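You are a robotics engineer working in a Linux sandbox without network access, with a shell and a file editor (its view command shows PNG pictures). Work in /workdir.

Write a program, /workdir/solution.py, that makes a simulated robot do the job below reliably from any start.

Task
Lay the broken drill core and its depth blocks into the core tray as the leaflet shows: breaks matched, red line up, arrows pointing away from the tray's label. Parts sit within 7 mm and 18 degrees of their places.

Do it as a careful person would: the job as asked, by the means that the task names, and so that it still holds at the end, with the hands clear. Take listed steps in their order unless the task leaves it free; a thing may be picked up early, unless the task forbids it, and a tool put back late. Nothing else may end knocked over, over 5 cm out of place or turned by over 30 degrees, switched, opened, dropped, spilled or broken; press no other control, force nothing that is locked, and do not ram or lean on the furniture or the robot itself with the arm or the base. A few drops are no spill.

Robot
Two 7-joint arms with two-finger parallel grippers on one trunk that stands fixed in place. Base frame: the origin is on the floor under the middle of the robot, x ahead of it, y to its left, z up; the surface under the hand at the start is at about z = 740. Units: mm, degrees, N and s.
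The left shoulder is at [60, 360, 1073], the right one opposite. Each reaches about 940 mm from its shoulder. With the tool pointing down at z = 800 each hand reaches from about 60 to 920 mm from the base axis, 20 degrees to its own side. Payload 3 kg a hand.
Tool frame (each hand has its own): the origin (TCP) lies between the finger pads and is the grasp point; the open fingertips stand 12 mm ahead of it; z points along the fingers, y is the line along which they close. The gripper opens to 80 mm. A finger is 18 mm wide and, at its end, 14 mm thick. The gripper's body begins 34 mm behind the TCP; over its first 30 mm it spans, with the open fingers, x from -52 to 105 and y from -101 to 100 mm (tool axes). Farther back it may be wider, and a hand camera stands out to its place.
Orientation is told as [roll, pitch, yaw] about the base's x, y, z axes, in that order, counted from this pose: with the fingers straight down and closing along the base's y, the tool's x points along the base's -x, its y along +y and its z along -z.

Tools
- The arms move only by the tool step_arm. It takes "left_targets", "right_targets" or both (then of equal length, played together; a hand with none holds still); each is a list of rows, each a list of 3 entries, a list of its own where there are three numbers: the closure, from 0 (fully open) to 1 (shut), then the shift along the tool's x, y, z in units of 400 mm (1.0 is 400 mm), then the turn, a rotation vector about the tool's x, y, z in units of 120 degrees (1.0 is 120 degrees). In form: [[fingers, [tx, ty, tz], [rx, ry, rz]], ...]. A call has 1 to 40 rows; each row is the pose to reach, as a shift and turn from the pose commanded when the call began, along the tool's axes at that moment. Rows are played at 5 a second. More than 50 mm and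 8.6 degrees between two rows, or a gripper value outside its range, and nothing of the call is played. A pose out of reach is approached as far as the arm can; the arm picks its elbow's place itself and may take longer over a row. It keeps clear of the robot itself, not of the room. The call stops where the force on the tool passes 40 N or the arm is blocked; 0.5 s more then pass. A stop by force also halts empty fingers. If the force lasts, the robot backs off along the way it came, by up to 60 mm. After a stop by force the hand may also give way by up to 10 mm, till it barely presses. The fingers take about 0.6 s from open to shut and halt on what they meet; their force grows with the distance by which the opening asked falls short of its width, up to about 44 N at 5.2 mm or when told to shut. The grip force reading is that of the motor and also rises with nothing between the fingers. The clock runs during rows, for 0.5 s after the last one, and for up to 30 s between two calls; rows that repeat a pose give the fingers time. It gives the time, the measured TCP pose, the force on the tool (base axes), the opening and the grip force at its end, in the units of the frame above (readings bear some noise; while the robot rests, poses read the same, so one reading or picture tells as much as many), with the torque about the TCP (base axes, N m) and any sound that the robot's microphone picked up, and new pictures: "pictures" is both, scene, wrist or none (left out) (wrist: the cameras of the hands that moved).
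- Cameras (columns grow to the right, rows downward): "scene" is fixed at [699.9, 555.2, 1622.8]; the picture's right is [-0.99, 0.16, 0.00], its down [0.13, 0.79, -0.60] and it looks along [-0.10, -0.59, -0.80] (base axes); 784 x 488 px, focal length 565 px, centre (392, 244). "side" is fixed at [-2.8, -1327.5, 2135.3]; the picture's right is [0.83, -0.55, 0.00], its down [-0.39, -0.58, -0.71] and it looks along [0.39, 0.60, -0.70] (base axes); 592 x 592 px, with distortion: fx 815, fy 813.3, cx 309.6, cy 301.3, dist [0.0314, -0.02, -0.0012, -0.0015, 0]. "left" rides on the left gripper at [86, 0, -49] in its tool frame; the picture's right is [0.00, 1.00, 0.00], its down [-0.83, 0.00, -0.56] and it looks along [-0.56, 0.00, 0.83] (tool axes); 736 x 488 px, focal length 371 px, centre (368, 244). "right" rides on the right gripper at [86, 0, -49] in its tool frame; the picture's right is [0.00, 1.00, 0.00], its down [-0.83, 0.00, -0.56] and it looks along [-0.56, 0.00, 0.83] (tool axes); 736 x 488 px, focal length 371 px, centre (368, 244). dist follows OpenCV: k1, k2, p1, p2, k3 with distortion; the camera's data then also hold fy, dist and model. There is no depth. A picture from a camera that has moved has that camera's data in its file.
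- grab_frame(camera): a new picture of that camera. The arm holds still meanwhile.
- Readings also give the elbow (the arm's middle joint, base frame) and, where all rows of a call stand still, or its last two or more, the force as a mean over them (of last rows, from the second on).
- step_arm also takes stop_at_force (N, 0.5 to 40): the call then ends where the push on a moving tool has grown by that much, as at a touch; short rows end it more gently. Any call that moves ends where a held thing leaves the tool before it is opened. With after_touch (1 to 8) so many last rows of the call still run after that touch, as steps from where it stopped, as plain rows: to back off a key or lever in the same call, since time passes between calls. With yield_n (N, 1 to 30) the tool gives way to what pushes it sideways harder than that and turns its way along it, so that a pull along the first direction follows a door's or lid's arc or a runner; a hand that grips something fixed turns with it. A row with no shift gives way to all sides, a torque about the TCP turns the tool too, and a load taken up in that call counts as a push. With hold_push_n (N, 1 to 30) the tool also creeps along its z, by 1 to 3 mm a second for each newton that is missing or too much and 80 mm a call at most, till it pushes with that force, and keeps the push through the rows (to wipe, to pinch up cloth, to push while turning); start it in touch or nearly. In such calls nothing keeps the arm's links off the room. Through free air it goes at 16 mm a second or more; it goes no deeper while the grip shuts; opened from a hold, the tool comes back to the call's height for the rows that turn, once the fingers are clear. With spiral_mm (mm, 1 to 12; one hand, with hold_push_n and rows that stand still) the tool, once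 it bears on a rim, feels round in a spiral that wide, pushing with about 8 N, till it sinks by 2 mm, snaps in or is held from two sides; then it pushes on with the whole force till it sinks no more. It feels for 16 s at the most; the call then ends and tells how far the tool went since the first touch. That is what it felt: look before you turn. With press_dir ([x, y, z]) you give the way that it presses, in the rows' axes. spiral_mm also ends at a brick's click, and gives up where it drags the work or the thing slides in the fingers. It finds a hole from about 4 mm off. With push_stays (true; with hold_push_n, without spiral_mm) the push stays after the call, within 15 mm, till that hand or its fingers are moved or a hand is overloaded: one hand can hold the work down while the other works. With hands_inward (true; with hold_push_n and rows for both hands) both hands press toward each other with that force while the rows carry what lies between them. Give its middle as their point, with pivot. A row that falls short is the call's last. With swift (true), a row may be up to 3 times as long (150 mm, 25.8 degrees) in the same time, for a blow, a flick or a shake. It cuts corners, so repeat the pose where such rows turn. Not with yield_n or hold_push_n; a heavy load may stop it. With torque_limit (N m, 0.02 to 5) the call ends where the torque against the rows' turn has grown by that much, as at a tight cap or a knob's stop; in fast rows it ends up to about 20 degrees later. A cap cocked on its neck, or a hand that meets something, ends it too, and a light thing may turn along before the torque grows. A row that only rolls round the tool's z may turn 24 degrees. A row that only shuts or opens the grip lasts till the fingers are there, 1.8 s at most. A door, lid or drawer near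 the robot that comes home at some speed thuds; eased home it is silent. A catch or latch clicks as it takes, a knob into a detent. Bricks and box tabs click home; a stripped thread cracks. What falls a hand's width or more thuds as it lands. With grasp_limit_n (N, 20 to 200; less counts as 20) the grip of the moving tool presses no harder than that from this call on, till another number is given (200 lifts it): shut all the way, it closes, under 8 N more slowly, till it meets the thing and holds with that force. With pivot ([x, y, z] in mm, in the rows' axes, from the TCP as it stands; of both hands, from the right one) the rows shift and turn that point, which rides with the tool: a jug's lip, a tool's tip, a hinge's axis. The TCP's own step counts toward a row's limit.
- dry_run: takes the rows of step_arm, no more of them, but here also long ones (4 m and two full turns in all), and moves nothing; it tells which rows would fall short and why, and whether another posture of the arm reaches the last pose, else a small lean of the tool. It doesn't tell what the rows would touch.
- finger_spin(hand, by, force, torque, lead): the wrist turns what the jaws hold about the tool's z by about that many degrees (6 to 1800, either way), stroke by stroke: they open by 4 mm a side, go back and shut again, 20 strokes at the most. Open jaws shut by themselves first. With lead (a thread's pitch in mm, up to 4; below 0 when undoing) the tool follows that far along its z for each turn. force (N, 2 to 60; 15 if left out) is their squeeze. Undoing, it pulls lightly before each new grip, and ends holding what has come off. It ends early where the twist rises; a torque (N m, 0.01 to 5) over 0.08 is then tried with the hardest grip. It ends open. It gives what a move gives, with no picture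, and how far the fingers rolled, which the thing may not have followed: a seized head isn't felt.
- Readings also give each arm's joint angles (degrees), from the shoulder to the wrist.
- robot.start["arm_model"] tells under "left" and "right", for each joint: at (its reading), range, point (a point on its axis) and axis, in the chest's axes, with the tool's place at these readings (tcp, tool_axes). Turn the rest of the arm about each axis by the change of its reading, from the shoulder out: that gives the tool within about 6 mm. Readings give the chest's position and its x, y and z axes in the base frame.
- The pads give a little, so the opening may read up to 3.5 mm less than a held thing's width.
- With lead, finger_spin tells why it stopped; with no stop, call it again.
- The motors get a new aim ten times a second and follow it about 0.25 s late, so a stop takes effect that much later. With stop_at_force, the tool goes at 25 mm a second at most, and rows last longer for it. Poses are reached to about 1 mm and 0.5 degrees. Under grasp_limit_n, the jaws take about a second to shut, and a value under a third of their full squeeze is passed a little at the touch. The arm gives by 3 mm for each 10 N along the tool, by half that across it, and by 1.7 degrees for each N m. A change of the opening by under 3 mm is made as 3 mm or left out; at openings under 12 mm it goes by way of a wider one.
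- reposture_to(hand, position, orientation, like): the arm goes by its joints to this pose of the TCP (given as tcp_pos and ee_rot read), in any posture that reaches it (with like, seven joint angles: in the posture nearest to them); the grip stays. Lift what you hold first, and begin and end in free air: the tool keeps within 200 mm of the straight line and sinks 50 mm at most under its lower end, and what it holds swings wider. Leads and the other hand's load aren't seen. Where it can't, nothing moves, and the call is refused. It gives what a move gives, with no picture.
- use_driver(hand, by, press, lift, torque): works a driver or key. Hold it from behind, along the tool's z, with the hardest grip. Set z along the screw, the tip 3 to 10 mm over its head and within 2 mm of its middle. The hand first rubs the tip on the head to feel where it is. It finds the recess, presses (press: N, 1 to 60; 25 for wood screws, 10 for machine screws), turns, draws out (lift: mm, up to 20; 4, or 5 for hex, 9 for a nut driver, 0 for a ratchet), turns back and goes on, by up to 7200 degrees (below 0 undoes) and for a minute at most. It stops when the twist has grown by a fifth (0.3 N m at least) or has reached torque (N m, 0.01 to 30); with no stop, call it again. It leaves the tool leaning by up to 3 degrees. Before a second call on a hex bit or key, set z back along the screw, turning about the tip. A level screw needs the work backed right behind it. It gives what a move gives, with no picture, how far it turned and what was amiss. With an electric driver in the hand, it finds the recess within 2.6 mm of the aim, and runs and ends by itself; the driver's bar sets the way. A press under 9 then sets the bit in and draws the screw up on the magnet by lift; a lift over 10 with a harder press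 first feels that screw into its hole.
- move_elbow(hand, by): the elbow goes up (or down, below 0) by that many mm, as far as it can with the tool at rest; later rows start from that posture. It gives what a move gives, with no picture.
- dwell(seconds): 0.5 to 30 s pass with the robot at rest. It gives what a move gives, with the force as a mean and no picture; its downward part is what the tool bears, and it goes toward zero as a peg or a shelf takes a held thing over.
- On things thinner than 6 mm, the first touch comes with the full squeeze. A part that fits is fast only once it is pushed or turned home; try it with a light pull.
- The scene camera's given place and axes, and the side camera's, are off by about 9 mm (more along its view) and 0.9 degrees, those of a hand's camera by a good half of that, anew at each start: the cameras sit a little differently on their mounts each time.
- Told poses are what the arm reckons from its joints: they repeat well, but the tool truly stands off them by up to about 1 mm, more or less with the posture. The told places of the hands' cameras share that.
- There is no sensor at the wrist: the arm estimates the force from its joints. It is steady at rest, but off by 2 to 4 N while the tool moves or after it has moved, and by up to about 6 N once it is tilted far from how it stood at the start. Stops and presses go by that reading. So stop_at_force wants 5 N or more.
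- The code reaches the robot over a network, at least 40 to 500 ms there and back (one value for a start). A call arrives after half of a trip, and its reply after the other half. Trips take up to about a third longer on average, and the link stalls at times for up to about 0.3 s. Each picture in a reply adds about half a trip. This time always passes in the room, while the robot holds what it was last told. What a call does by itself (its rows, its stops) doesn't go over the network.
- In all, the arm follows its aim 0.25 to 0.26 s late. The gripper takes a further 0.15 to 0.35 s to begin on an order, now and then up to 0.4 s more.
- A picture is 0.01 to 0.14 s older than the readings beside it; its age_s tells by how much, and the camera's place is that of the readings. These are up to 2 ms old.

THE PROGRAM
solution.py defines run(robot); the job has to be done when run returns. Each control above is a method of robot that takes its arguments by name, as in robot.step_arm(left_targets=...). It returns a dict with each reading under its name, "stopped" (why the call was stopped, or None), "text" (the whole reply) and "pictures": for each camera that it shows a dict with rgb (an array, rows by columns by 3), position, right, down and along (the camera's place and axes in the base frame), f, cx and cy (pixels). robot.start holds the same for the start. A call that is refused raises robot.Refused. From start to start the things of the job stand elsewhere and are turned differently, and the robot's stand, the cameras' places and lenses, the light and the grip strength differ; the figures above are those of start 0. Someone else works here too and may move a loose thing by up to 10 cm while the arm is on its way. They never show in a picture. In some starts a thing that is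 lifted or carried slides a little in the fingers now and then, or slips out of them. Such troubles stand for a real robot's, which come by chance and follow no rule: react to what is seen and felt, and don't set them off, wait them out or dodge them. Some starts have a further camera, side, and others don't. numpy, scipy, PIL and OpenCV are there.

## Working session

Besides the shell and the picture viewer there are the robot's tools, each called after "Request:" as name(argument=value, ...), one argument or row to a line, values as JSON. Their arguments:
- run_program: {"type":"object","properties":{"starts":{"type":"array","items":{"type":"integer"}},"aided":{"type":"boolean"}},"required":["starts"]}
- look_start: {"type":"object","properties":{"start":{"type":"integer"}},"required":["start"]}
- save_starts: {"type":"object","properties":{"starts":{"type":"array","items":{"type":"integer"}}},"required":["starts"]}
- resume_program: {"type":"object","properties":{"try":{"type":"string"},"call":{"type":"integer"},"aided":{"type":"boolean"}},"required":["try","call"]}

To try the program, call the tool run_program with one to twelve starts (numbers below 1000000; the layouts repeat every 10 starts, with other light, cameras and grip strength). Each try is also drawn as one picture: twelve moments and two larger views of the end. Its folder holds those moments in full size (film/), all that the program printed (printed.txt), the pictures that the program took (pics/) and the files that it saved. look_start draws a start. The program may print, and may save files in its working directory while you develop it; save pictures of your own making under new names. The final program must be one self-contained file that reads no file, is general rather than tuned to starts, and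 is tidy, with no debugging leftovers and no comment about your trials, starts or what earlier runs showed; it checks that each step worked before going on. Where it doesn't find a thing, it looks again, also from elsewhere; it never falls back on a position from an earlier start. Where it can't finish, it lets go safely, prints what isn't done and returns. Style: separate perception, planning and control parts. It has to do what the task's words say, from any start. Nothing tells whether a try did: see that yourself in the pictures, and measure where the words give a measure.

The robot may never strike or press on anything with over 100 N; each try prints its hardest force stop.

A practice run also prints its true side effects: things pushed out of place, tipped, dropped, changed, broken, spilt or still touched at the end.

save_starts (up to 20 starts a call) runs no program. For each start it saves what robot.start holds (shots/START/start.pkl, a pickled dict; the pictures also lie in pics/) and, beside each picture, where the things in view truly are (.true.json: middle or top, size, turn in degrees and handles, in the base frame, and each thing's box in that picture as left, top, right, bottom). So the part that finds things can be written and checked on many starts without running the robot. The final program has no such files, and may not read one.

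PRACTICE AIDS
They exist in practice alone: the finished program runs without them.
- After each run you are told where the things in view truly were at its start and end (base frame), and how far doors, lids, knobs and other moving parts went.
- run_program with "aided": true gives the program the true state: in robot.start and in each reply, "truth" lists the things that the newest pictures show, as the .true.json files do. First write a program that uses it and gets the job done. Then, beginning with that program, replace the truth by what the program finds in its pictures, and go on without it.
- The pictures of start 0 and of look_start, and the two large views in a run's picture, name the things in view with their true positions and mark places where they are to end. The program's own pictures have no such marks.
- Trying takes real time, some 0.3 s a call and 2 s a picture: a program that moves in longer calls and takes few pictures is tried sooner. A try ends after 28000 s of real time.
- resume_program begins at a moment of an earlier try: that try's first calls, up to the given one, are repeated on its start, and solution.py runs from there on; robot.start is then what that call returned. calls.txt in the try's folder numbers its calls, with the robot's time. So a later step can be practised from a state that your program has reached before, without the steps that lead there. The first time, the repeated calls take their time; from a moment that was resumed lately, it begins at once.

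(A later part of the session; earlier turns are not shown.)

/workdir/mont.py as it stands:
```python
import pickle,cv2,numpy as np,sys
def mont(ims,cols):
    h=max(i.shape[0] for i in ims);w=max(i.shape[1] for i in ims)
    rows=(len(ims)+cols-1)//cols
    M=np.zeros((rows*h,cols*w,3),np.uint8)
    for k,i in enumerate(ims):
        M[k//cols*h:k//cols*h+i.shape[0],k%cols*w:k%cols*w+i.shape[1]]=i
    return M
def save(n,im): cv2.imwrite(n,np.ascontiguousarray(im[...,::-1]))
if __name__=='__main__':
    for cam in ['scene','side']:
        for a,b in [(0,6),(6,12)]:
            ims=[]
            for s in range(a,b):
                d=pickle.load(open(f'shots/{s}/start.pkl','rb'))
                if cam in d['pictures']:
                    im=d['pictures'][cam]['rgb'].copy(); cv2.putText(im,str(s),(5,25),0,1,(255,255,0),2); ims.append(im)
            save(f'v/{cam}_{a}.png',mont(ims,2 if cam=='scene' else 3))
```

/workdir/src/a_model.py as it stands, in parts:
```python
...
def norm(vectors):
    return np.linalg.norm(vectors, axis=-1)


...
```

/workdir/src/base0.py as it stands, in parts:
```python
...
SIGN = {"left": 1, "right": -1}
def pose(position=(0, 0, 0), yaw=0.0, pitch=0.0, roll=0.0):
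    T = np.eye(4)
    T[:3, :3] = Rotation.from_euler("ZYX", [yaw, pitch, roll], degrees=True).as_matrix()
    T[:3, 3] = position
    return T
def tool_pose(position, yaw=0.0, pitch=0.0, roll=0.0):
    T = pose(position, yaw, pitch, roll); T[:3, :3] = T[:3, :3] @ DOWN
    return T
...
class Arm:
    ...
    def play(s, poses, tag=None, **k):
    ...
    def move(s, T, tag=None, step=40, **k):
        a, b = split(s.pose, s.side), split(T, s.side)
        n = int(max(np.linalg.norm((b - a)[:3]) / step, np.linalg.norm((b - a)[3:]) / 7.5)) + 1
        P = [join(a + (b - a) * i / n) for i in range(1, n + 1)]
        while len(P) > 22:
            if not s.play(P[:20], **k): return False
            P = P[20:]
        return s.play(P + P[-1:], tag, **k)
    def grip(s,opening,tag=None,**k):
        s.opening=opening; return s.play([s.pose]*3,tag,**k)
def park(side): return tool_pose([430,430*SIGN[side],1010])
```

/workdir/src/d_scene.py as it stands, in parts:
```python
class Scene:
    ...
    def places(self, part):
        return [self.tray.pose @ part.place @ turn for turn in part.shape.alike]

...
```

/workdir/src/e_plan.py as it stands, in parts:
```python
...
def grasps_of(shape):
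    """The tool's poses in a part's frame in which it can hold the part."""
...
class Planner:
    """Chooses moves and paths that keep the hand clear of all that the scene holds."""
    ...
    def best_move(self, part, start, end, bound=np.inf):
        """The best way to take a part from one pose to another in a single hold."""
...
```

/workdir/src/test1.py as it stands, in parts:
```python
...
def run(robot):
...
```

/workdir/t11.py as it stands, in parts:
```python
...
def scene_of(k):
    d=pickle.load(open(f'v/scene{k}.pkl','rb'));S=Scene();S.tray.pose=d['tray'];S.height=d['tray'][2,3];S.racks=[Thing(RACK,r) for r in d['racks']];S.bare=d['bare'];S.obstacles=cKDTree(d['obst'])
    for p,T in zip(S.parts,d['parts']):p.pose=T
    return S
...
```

View /workdir/v/a.png

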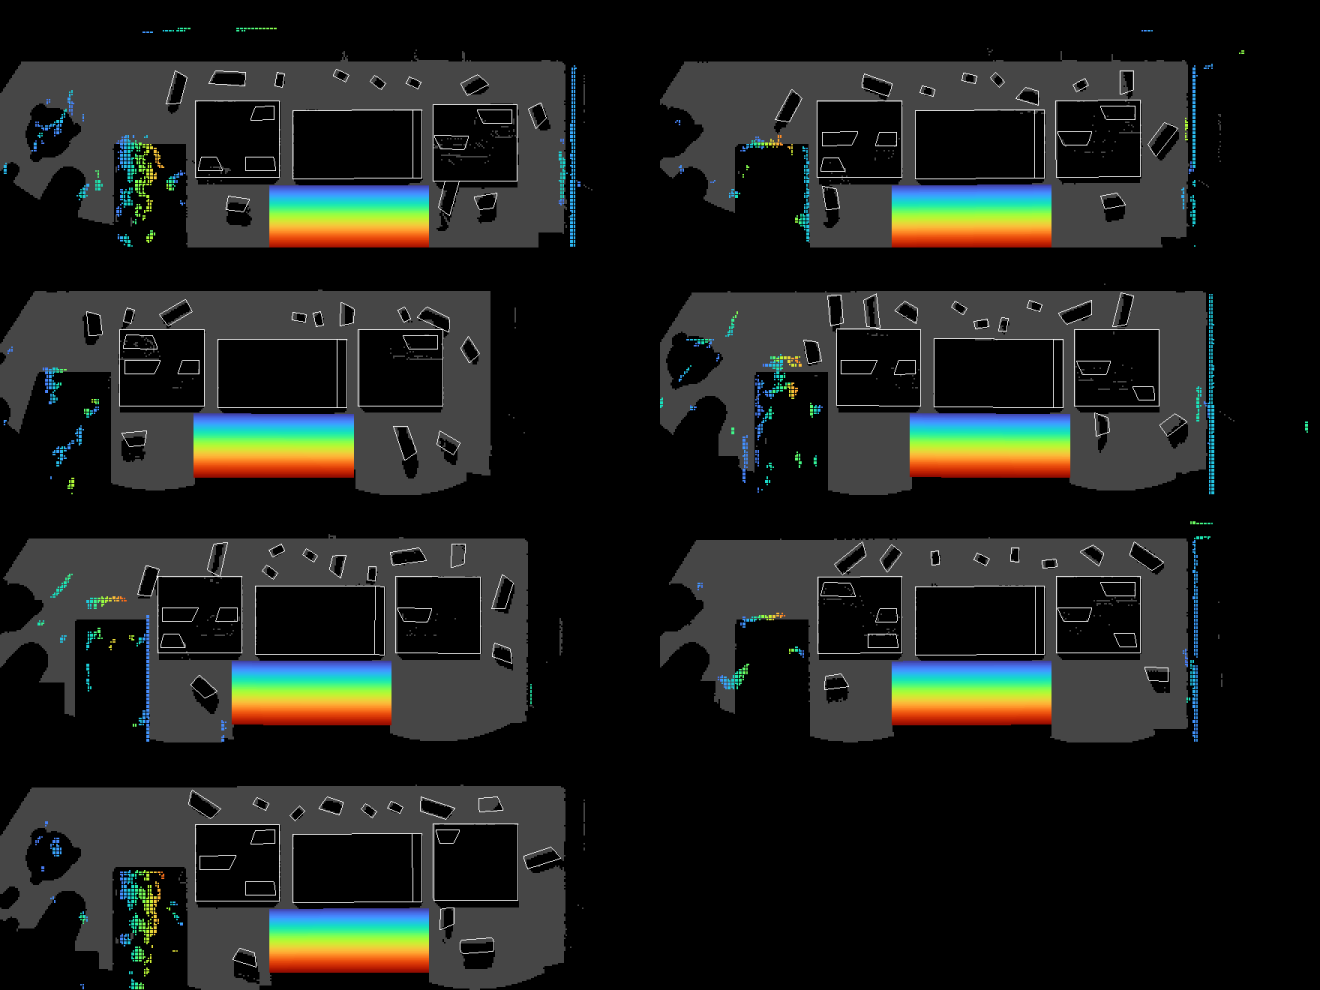

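```bash
cd /workdir; (timeout 100 python -u t11.py 2 > o0.txt 2>&1 & timeout 100 python -u t11.py 7 > o1.txt 2>&1; wait); cat o0.txt o1.txt; cat > t12.py <<'E'
from t11 import *
import cProfile,pstats
S=scene_of(2);pl=Planner(S);p=S.parts[0]
g=grasps_of(p.shape);print(len(g.tools),len(grasps_of(S.parts[1].shape).tools))
cProfile.run('m=pl.best_move(p,p.pose,S.places(p)[0])','v/prof');print(m)
pstats.Stats('v/prof').sort_stats('tottime').print_stats(6)
E
timeout 100 python -u t12.py | cut -c1-150
```

```text
layout 2
  short laterite piece r  26.7 (658,-593) tilt 33 lean 14 -> goal tilt 33 lean 14 lift 6.3 roll 0  NOROUTE  61.5s 0.1s
  long laterite piece  r   9.3 (555,112) tilt 14 lean -14 -> goal tilt 14 lean -14 lift 6.3 roll 0  10 z828  14.5s 0.0s
layout 7
  short laterite piece r  10.2 (546,-386) tilt 9 lean -9 -> goal tilt 9 lean -9 lift 3.5 roll 0  14 z828  6.8s 0.0s
  long laterite piece  r  11.3 (547,293) tilt 17 lean -13 -> goal tilt 17 lean -14 lift 6.3 roll 0  17 z829  6.4s 0.0s
  short sandstone piec r   9.3 (538,157) tilt 14 lean -14 -> goal tilt 14 lean -14 lift 6.3 roll 0  15 z827  7.9s 0.0s
  long sandstone piece r   9.3 (551,-489) tilt 14 lean -14 -> goal tilt 14 lean -14 lift 6.3 roll 0  11 z827  11.3s 0.0s
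  short marl piece     r   7.9 (877,-533) tilt 22 lean -9 -> goal tilt 20 lean -5 lift 2.7 roll -4  18 z828  0.8s 0.1s
  short limestone piec l  15.4 (857,327) tilt 9 lean -9 -> (568,-200,0) tilt 9 lean -9 lift 0.0 roll 0  22 z836  36.5s 0.1s
  short granite piece  l   5.4 (767,243) tilt 10 lean 0 -> goal tilt 10 lean 0 lift 2.3 roll 0  26 z830  0.5s 0.0s
168 15840
Move(cost=np.float64(2.560038776516533), side='left', grasp=array([[ 0.  ,  1.  ,  0.  ,  0.  ],
       [ 0.97, -0.  ,  0.26,  0.  ],
       [ 0.26, -0.  , -0.97, 22.42],
       [ 0.  ,  0.  ,  0.  ,  1.  ]]), width=np.float64(19.6), end=array([[ -0.  ,   1.  ,  -0.  , 773.56],
       [ -1.  ,  -0.  ,   0.  ,  32.55],
       [  0.  ,   0.  ,   1.  , 766.42],
       [  0.  ,   0.  ,   0.  ,   1.  ]]), lift=np.float64(0.0))
Sun Jan  3 07:09:34 2027    v/prof

         16798 function calls in 0.220 seconds

   Ordered by: internal time
   List reduced from 121 to 6 due to restriction <6>

   ncalls  tottime  percall  cumtime  percall filename:lineno(function)
       18    0.164    0.009    0.211    0.012 /workdir/src/e_plan.py:100(room)
     1583    0.029    0.000    0.029    0.000 {method 'reduce' of 'numpy.ufunc' objects}
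       68    0.003    0.000    0.015    0.000 /workdir/src/a_model.py:145(distance)
       45    0.003    0.000    0.009    0.000 /workdir/src/a_model.py:126(distance)
       14    0.002    0.000    0.002    0.000 /workdir/src/a_model.py:45(apply)
```

```bash
cd /workdir; cat > src/test2.py <<'E'
def run(robot):
    arms={s:Arm(robot,s) for s in SIGN}
    arms['left'].move(park('left'));a=arms['right'];tx,ty=715,-109.5
    def leaned(p,yaw,lean):
        T=tool_pose(p,yaw);T[:3,:3]=pose(pitch=-lean)[:3,:3]@T[:3,:3];return T
    def probe(name,p,yaw,lean,z0,z1):
        a.move(leaned([*p,z0+25],yaw,lean));a.move(leaned([*p,z0],yaw,lean));f0=a.force.copy()
        for z in np.arange(z0-1,z1,-1.):
            a.play([leaned([*p,z],yaw,lean)]*2)
            d=a.force-f0
            if np.linalg.norm(d)>6: break
        print(name,'yaw',yaw,'lean',lean,'cmd z',z,'at',a.pose[:3,3].round(1),'df',d.round(1))
        a.move(leaned([*p,z0+25],yaw,lean))
    a.grip(44)
    for yaw in (90,-90):
        a.move(tool_pose([600,ty,900],yaw))
        probe('board',[tx+58,ty],yaw,0,798,775)
        probe('board',[tx+70,ty],yaw,9,792,775)
        for lean in (0,9,18): probe('ridge',[tx,ty],yaw,lean,773+lean*.6,764)
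        a.move(tool_pose([600,ty,900],yaw))
E
cat src/base0.py src/test2.py > solution.py
```

```text
(no output)
```

Request:
run_program(
  starts=[2],
  aided=true,
)

```text
start 2: the program ran to its end; ended at 177 s after 149 calls; force stops 0; side effects: none; picture: runs/008_start2/film.png
truly, at the start (base frame, mm): yellow depth block middle [583.0, -144.0, 760.0], turned -170.0 degrees; short laterite piece middle [654.0, -594.0, 758.0], turned -168.0 degrees; long laterite piece middle [554.0, 113.0, 758.0], turned -68.0 degrees; short sandstone piece middle [850.0, 179.0, 758.0], turned -175.0 degrees; long sandstone piece middle [700.0, -470.0, 766.0], turned -90.0 degrees; green depth block middle [535.0, -2.0, 760.0], turned 164.0 degrees; long marl piece middle [550.0, 235.0, 758.0], turned -13.0 degrees; short marl piece middle [550.0, -336.0, 758.0], turned -122.0 degrees; long limestone piece middle [551.0, -436.0, 758.0], turned -174.0 degrees; short limestone piece middle [848.0, 369.0, 758.0], turned -54.0 degrees; red depth block middle [541.0, -203.0, 760.0], turned 148.0 degrees; short basalt piece middle [700.0, -347.0, 766.0], turned -90.0 degrees; long basalt piece middle [700.0, 156.0, 766.0], turned -90.0 degrees; short granite piece middle [768.0, 290.0, 766.0], turned 90.0 degrees; long granite piece middle [547.0, -532.0, 758.0], turned -175.0 degrees; white depth block middle [586.0, -84.0, 760.0], turned -100.0 degrees
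truly, at the end (base frame, mm): yellow depth block middle [583.0, -144.0, 760.0], turned -170.0 degrees; short laterite piece middle [654.0, -594.0, 758.0], turned -168.0 degrees; long laterite piece middle [554.0, 113.0, 758.0], turned -68.0 degrees; short sandstone piece middle [850.0, 179.0, 758.0], turned -175.0 degrees; long sandstone piece middle [700.0, -470.0, 766.0], turned -90.0 degrees; green depth block middle [535.0, -2.0, 760.0], turned 164.0 degrees; long marl piece middle [550.0, 235.0, 758.0], turned -13.0 degrees; short marl piece middle [550.0, -336.0, 758.0], turned -122.0 degrees; long limestone piece middle [551.0, -436.0, 758.0], turned -174.0 degrees; short limestone piece middle [848.0, 369.0, 758.0], turned -54.0 degrees; red depth block middle [541.0, -203.0, 760.0], turned 148.0 degrees; short basalt piece middle [700.0, -347.0, 766.0], turned -90.0 degrees; long basalt piece middle [700.0, 156.0, 766.0], turned -90.0 degrees; short granite piece middle [768.0, 290.0, 766.0], turned 90.0 degrees; long granite piece middle [547.0, -532.0, 758.0], turned -175.0 degrees; white depth block middle [586.0, -84.0, 760.0], turned -100.0 degrees
board yaw 90 lean 0 cmd z 776.0 at [ 773.3 -109.7  776.1] df [-1.6  0.   1.3]
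board yaw 90 lean 9 cmd z 776.0 at [ 784.4 -109.9  775.9] df [-0.3  1.6 -0.2]
ridge yaw 90 lean 0 cmd z 767.0 at [ 716.5 -109.4  769.2] df [ 2.2 -1.   7.4]
ridge yaw 90 lean 9 cmd z 772.4 at [ 715.5 -109.6  774.4] df [ 2.9 -1.4  5.9]
ridge yaw 90 lean 18 cmd z 777.8 at [ 714.7 -109.6  779.6] df [-0.9 -1.3  6.3]
board yaw -90 lean 0 cmd z 776.0 at [ 772.9 -109.8  776.4] df [-0.7  0.8  0.7]
board yaw -90 lean 9 cmd z 776.0 at [ 785.2 -109.8  776.1] df [ 1.9  0.1 -0.3]
ridge yaw -90 lean 0 cmd z 767.0 at [ 714.5 -109.1  769.2] df [-4.2 -2.9  8. ]
ridge yaw -90 lean 9 cmd z 772.4 at [ 715.1 -109.8  774.5] df [-3.1 -1.9  7.6]
ridge yaw -90 lean 18 cmd z 777.8 at [ 715.1 -109.7  779.7] df [-3.2 -1.1  7.6]
```

View /workdir/runs/008_start2/film.png

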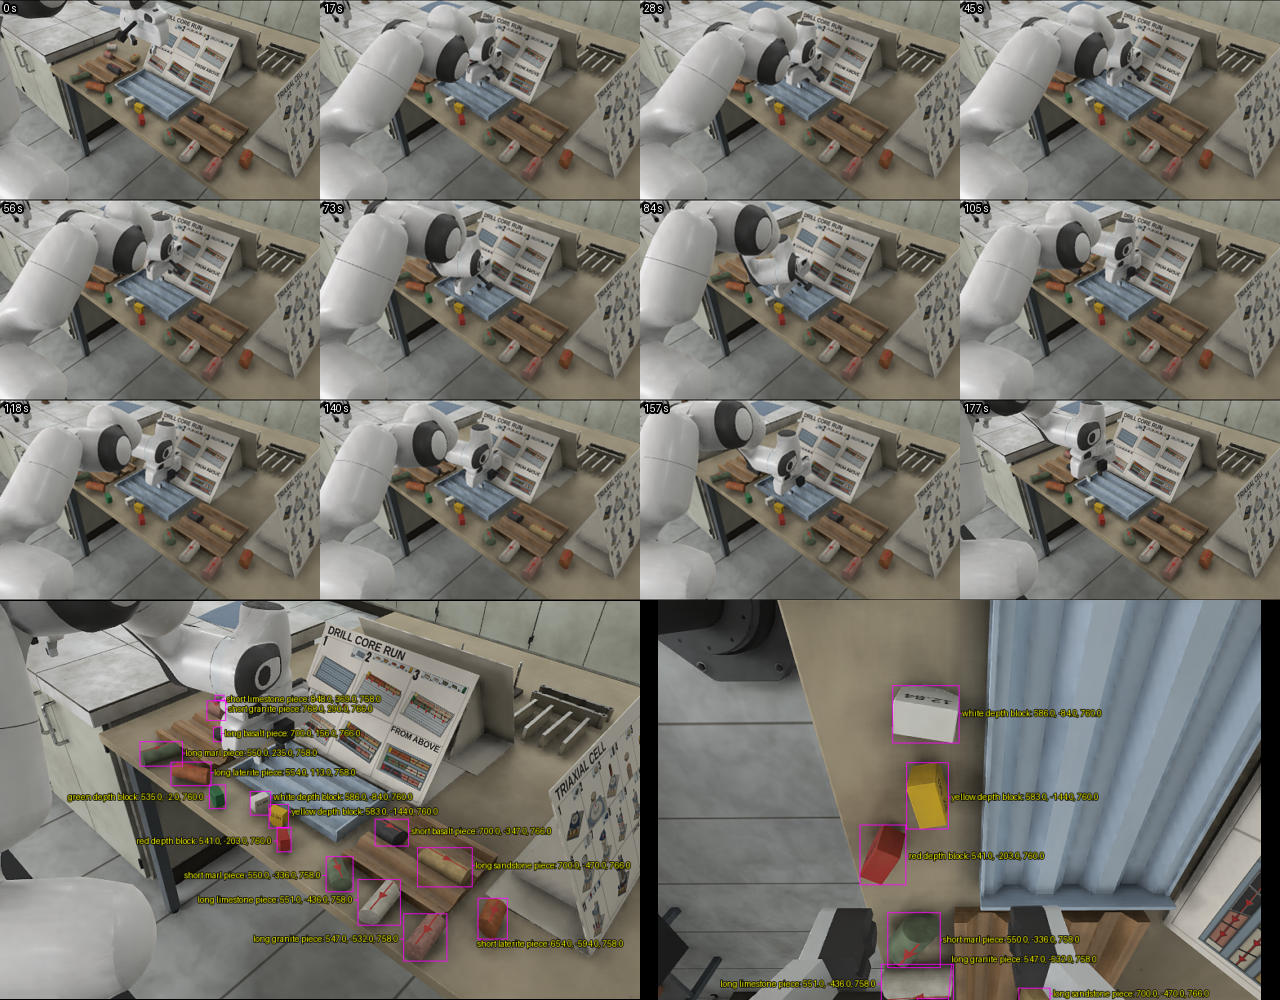

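```bash
cd /workdir; cat > src/test2.py <<'E'
def run(robot):
    arms={s:Arm(robot,s) for s in SIGN}
    a=arms['right'];tx,ty=715,-109.5;l=arms['left']
    l.move(tool_pose([760,330,930],0));l.move(tool_pose([835,230,850],90,0))
    T=tool_pose([862,230,850],90,35);l.move(T)
    a.grip(44)
    a.move(tool_pose([600,ty,900],90));a.move(tool_pose([tx+40,ty,800],90));a.move(tool_pose([tx+40,ty,776],90));f0=a.force.copy()
    for x in range(42,84,2):
        a.play([tool_pose([tx+x,ty,776],90)]*2);d=a.force-f0
        print(x,a.pose[:3,3].round(1),d.round(1))
        if x in(44,52,58,70): robot.grab_frame(camera='left')
        if np.linalg.norm(d)>6: break
    a.move(tool_pose([tx+40,ty,800],90))
E
cat src/base0.py src/test2.py > solution.py
```

```text
(no output)
```

Request:
run_program(
  starts=[2],
  aided=true,
)

```text
start 2: the program ran to its end; ended at 37 s after 29 calls; force stops 0; side effects: none; picture: runs/009_start2/film.png
truly, at the start (base frame, mm): yellow depth block middle [583.0, -144.0, 760.0], turned -170.0 degrees; short laterite piece middle [654.0, -594.0, 758.0], turned -168.0 degrees; long laterite piece middle [554.0, 113.0, 758.0], turned -68.0 degrees; short sandstone piece middle [850.0, 179.0, 758.0], turned -175.0 degrees; long sandstone piece middle [700.0, -470.0, 766.0], turned -90.0 degrees; green depth block middle [535.0, -2.0, 760.0], turned 164.0 degrees; long marl piece middle [550.0, 235.0, 758.0], turned -13.0 degrees; short marl piece middle [550.0, -336.0, 758.0], turned -122.0 degrees; long limestone piece middle [551.0, -436.0, 758.0], turned -174.0 degrees; short limestone piece middle [848.0, 369.0, 758.0], turned -54.0 degrees; red depth block middle [541.0, -203.0, 760.0], turned 148.0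 degrees; short basalt piece middle [700.0, -347.0, 766.0], turned -90.0 degrees; long basalt piece middle [700.0, 156.0, 766.0], turned -90.0 degrees; short granite piece middle [768.0, 290.0, 766.0], turned 90.0 degrees; long granite piece middle [547.0, -532.0, 758.0], turned -175.0 degrees; white depth block middle [586.0, -84.0, 760.0], turned -100.0 degrees
truly, at the end (base frame, mm): yellow depth block middle [583.0, -144.0, 760.0], turned -170.0 degrees; short laterite piece middle [654.0, -594.0, 758.0], turned -168.0 degrees; long laterite piece middle [554.0, 113.0, 758.0], turned -68.0 degrees; short sandstone piece middle [850.0, 179.0, 758.0], turned -175.0 degrees; long sandstone piece middle [700.0, -470.0, 766.0], turned -90.0 degrees; green depth block middle [535.0, -2.0, 760.0], turned 164.0 degrees; long marl piece middle [550.0, 235.0, 758.0], turned -13.0 degrees; short marl piece middle [550.0, -336.0, 758.0], turned -122.0 degrees; long limestone piece middle [551.0, -436.0, 758.0], turned -174.0 degrees; short limestone piece middle [848.0, 369.0, 758.0], turned -54.0 degrees; red depth block middle [541.0, -203.0, 760.0], turned 148.0 degrees; short basalt piece middle [700.0, -347.0, 766.0], turned -90.0 degrees; long basalt piece middle [700.0, 156.0, 766.0], turned -90.0 degrees; short granite piece middle [768.0, 290.0, 766.0], turned 90.0 degrees; long granite piece middle [547.0, -532.0, 758.0], turned -175.0 degrees; white depth block middle [586.0, -84.0, 760.0], turned -100.0 degrees
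42 [ 757.5 -109.4  776.6] [-1.2  0.2 -0.1]
44 [ 759.1 -109.5  775.8] [-0.3  0.2  0. ]
46 [ 760.8 -109.6  775.9] [0.6 0.3 0.3]
48 [ 763.2 -109.4  776.1] [0.9 1.  1.9]
50 [ 764.5 -109.5  776.2] [1.4 1.7 2. ]
52 [ 767.5 -109.9  776.2] [0.6 1.9 2.2]
54 [ 768.6 -109.1  775.9] [0.4 1.8 1.1]
56 [ 770.9 -109.7  776. ] [0.  0.1 0.9]
58 [ 773.3 -109.4  776.2] [-1.6  0.4  3.2]
60 [ 774.9 -109.6  775.9] [-1.2  0.3  3.1]
62 [ 777.1 -109.2  775.9] [-0.5  1.4  3.3]
64 [ 778.9 -109.6  776.4] [-0.7  1.   3.6]
66 [ 780.9 -109.4  775.5] [-0.3  1.1  4.3]
68 [ 783.3 -109.9  776.4] [0.4 1.4 3.8]
70 [ 784.8 -108.8  775.9] [0.3 1.2 4.5]
72 [ 786.9 -110.1  775.8] [0.2 1.8 4.1]
74 [ 789.6 -109.5  776.9] [-0.4  0.9  6.1]
```

```bash
cd /workdir; ls runs/009_start2/pics; python -c "
import cv2,glob,numpy as np
from mont import *
f=sorted(glob.glob('runs/009_start2/pics/*left.*g'))[-4:];print(f)
cv2.imwrite('v/a.png',mont([cv2.resize(cv2.imread(x)[0:300,200:540],None,fx=1.5,fy=1.5) for x in f],2))"
```

```text
000_left.json
000_left.png
000_right.json
000_right.png
000_scene.json
000_scene.png
000_side.json
000_side.png
013_left.json
013_left.png
018_left.json
018_left.png
023_left.json
023_left.png
031_left.json
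031_left.png
['runs/009_start2/pics/013_left.png', 'runs/009_start2/pics/018_left.png', 'runs/009_start2/pics/023_left.png', 'runs/009_start2/pics/031_left.png']
```

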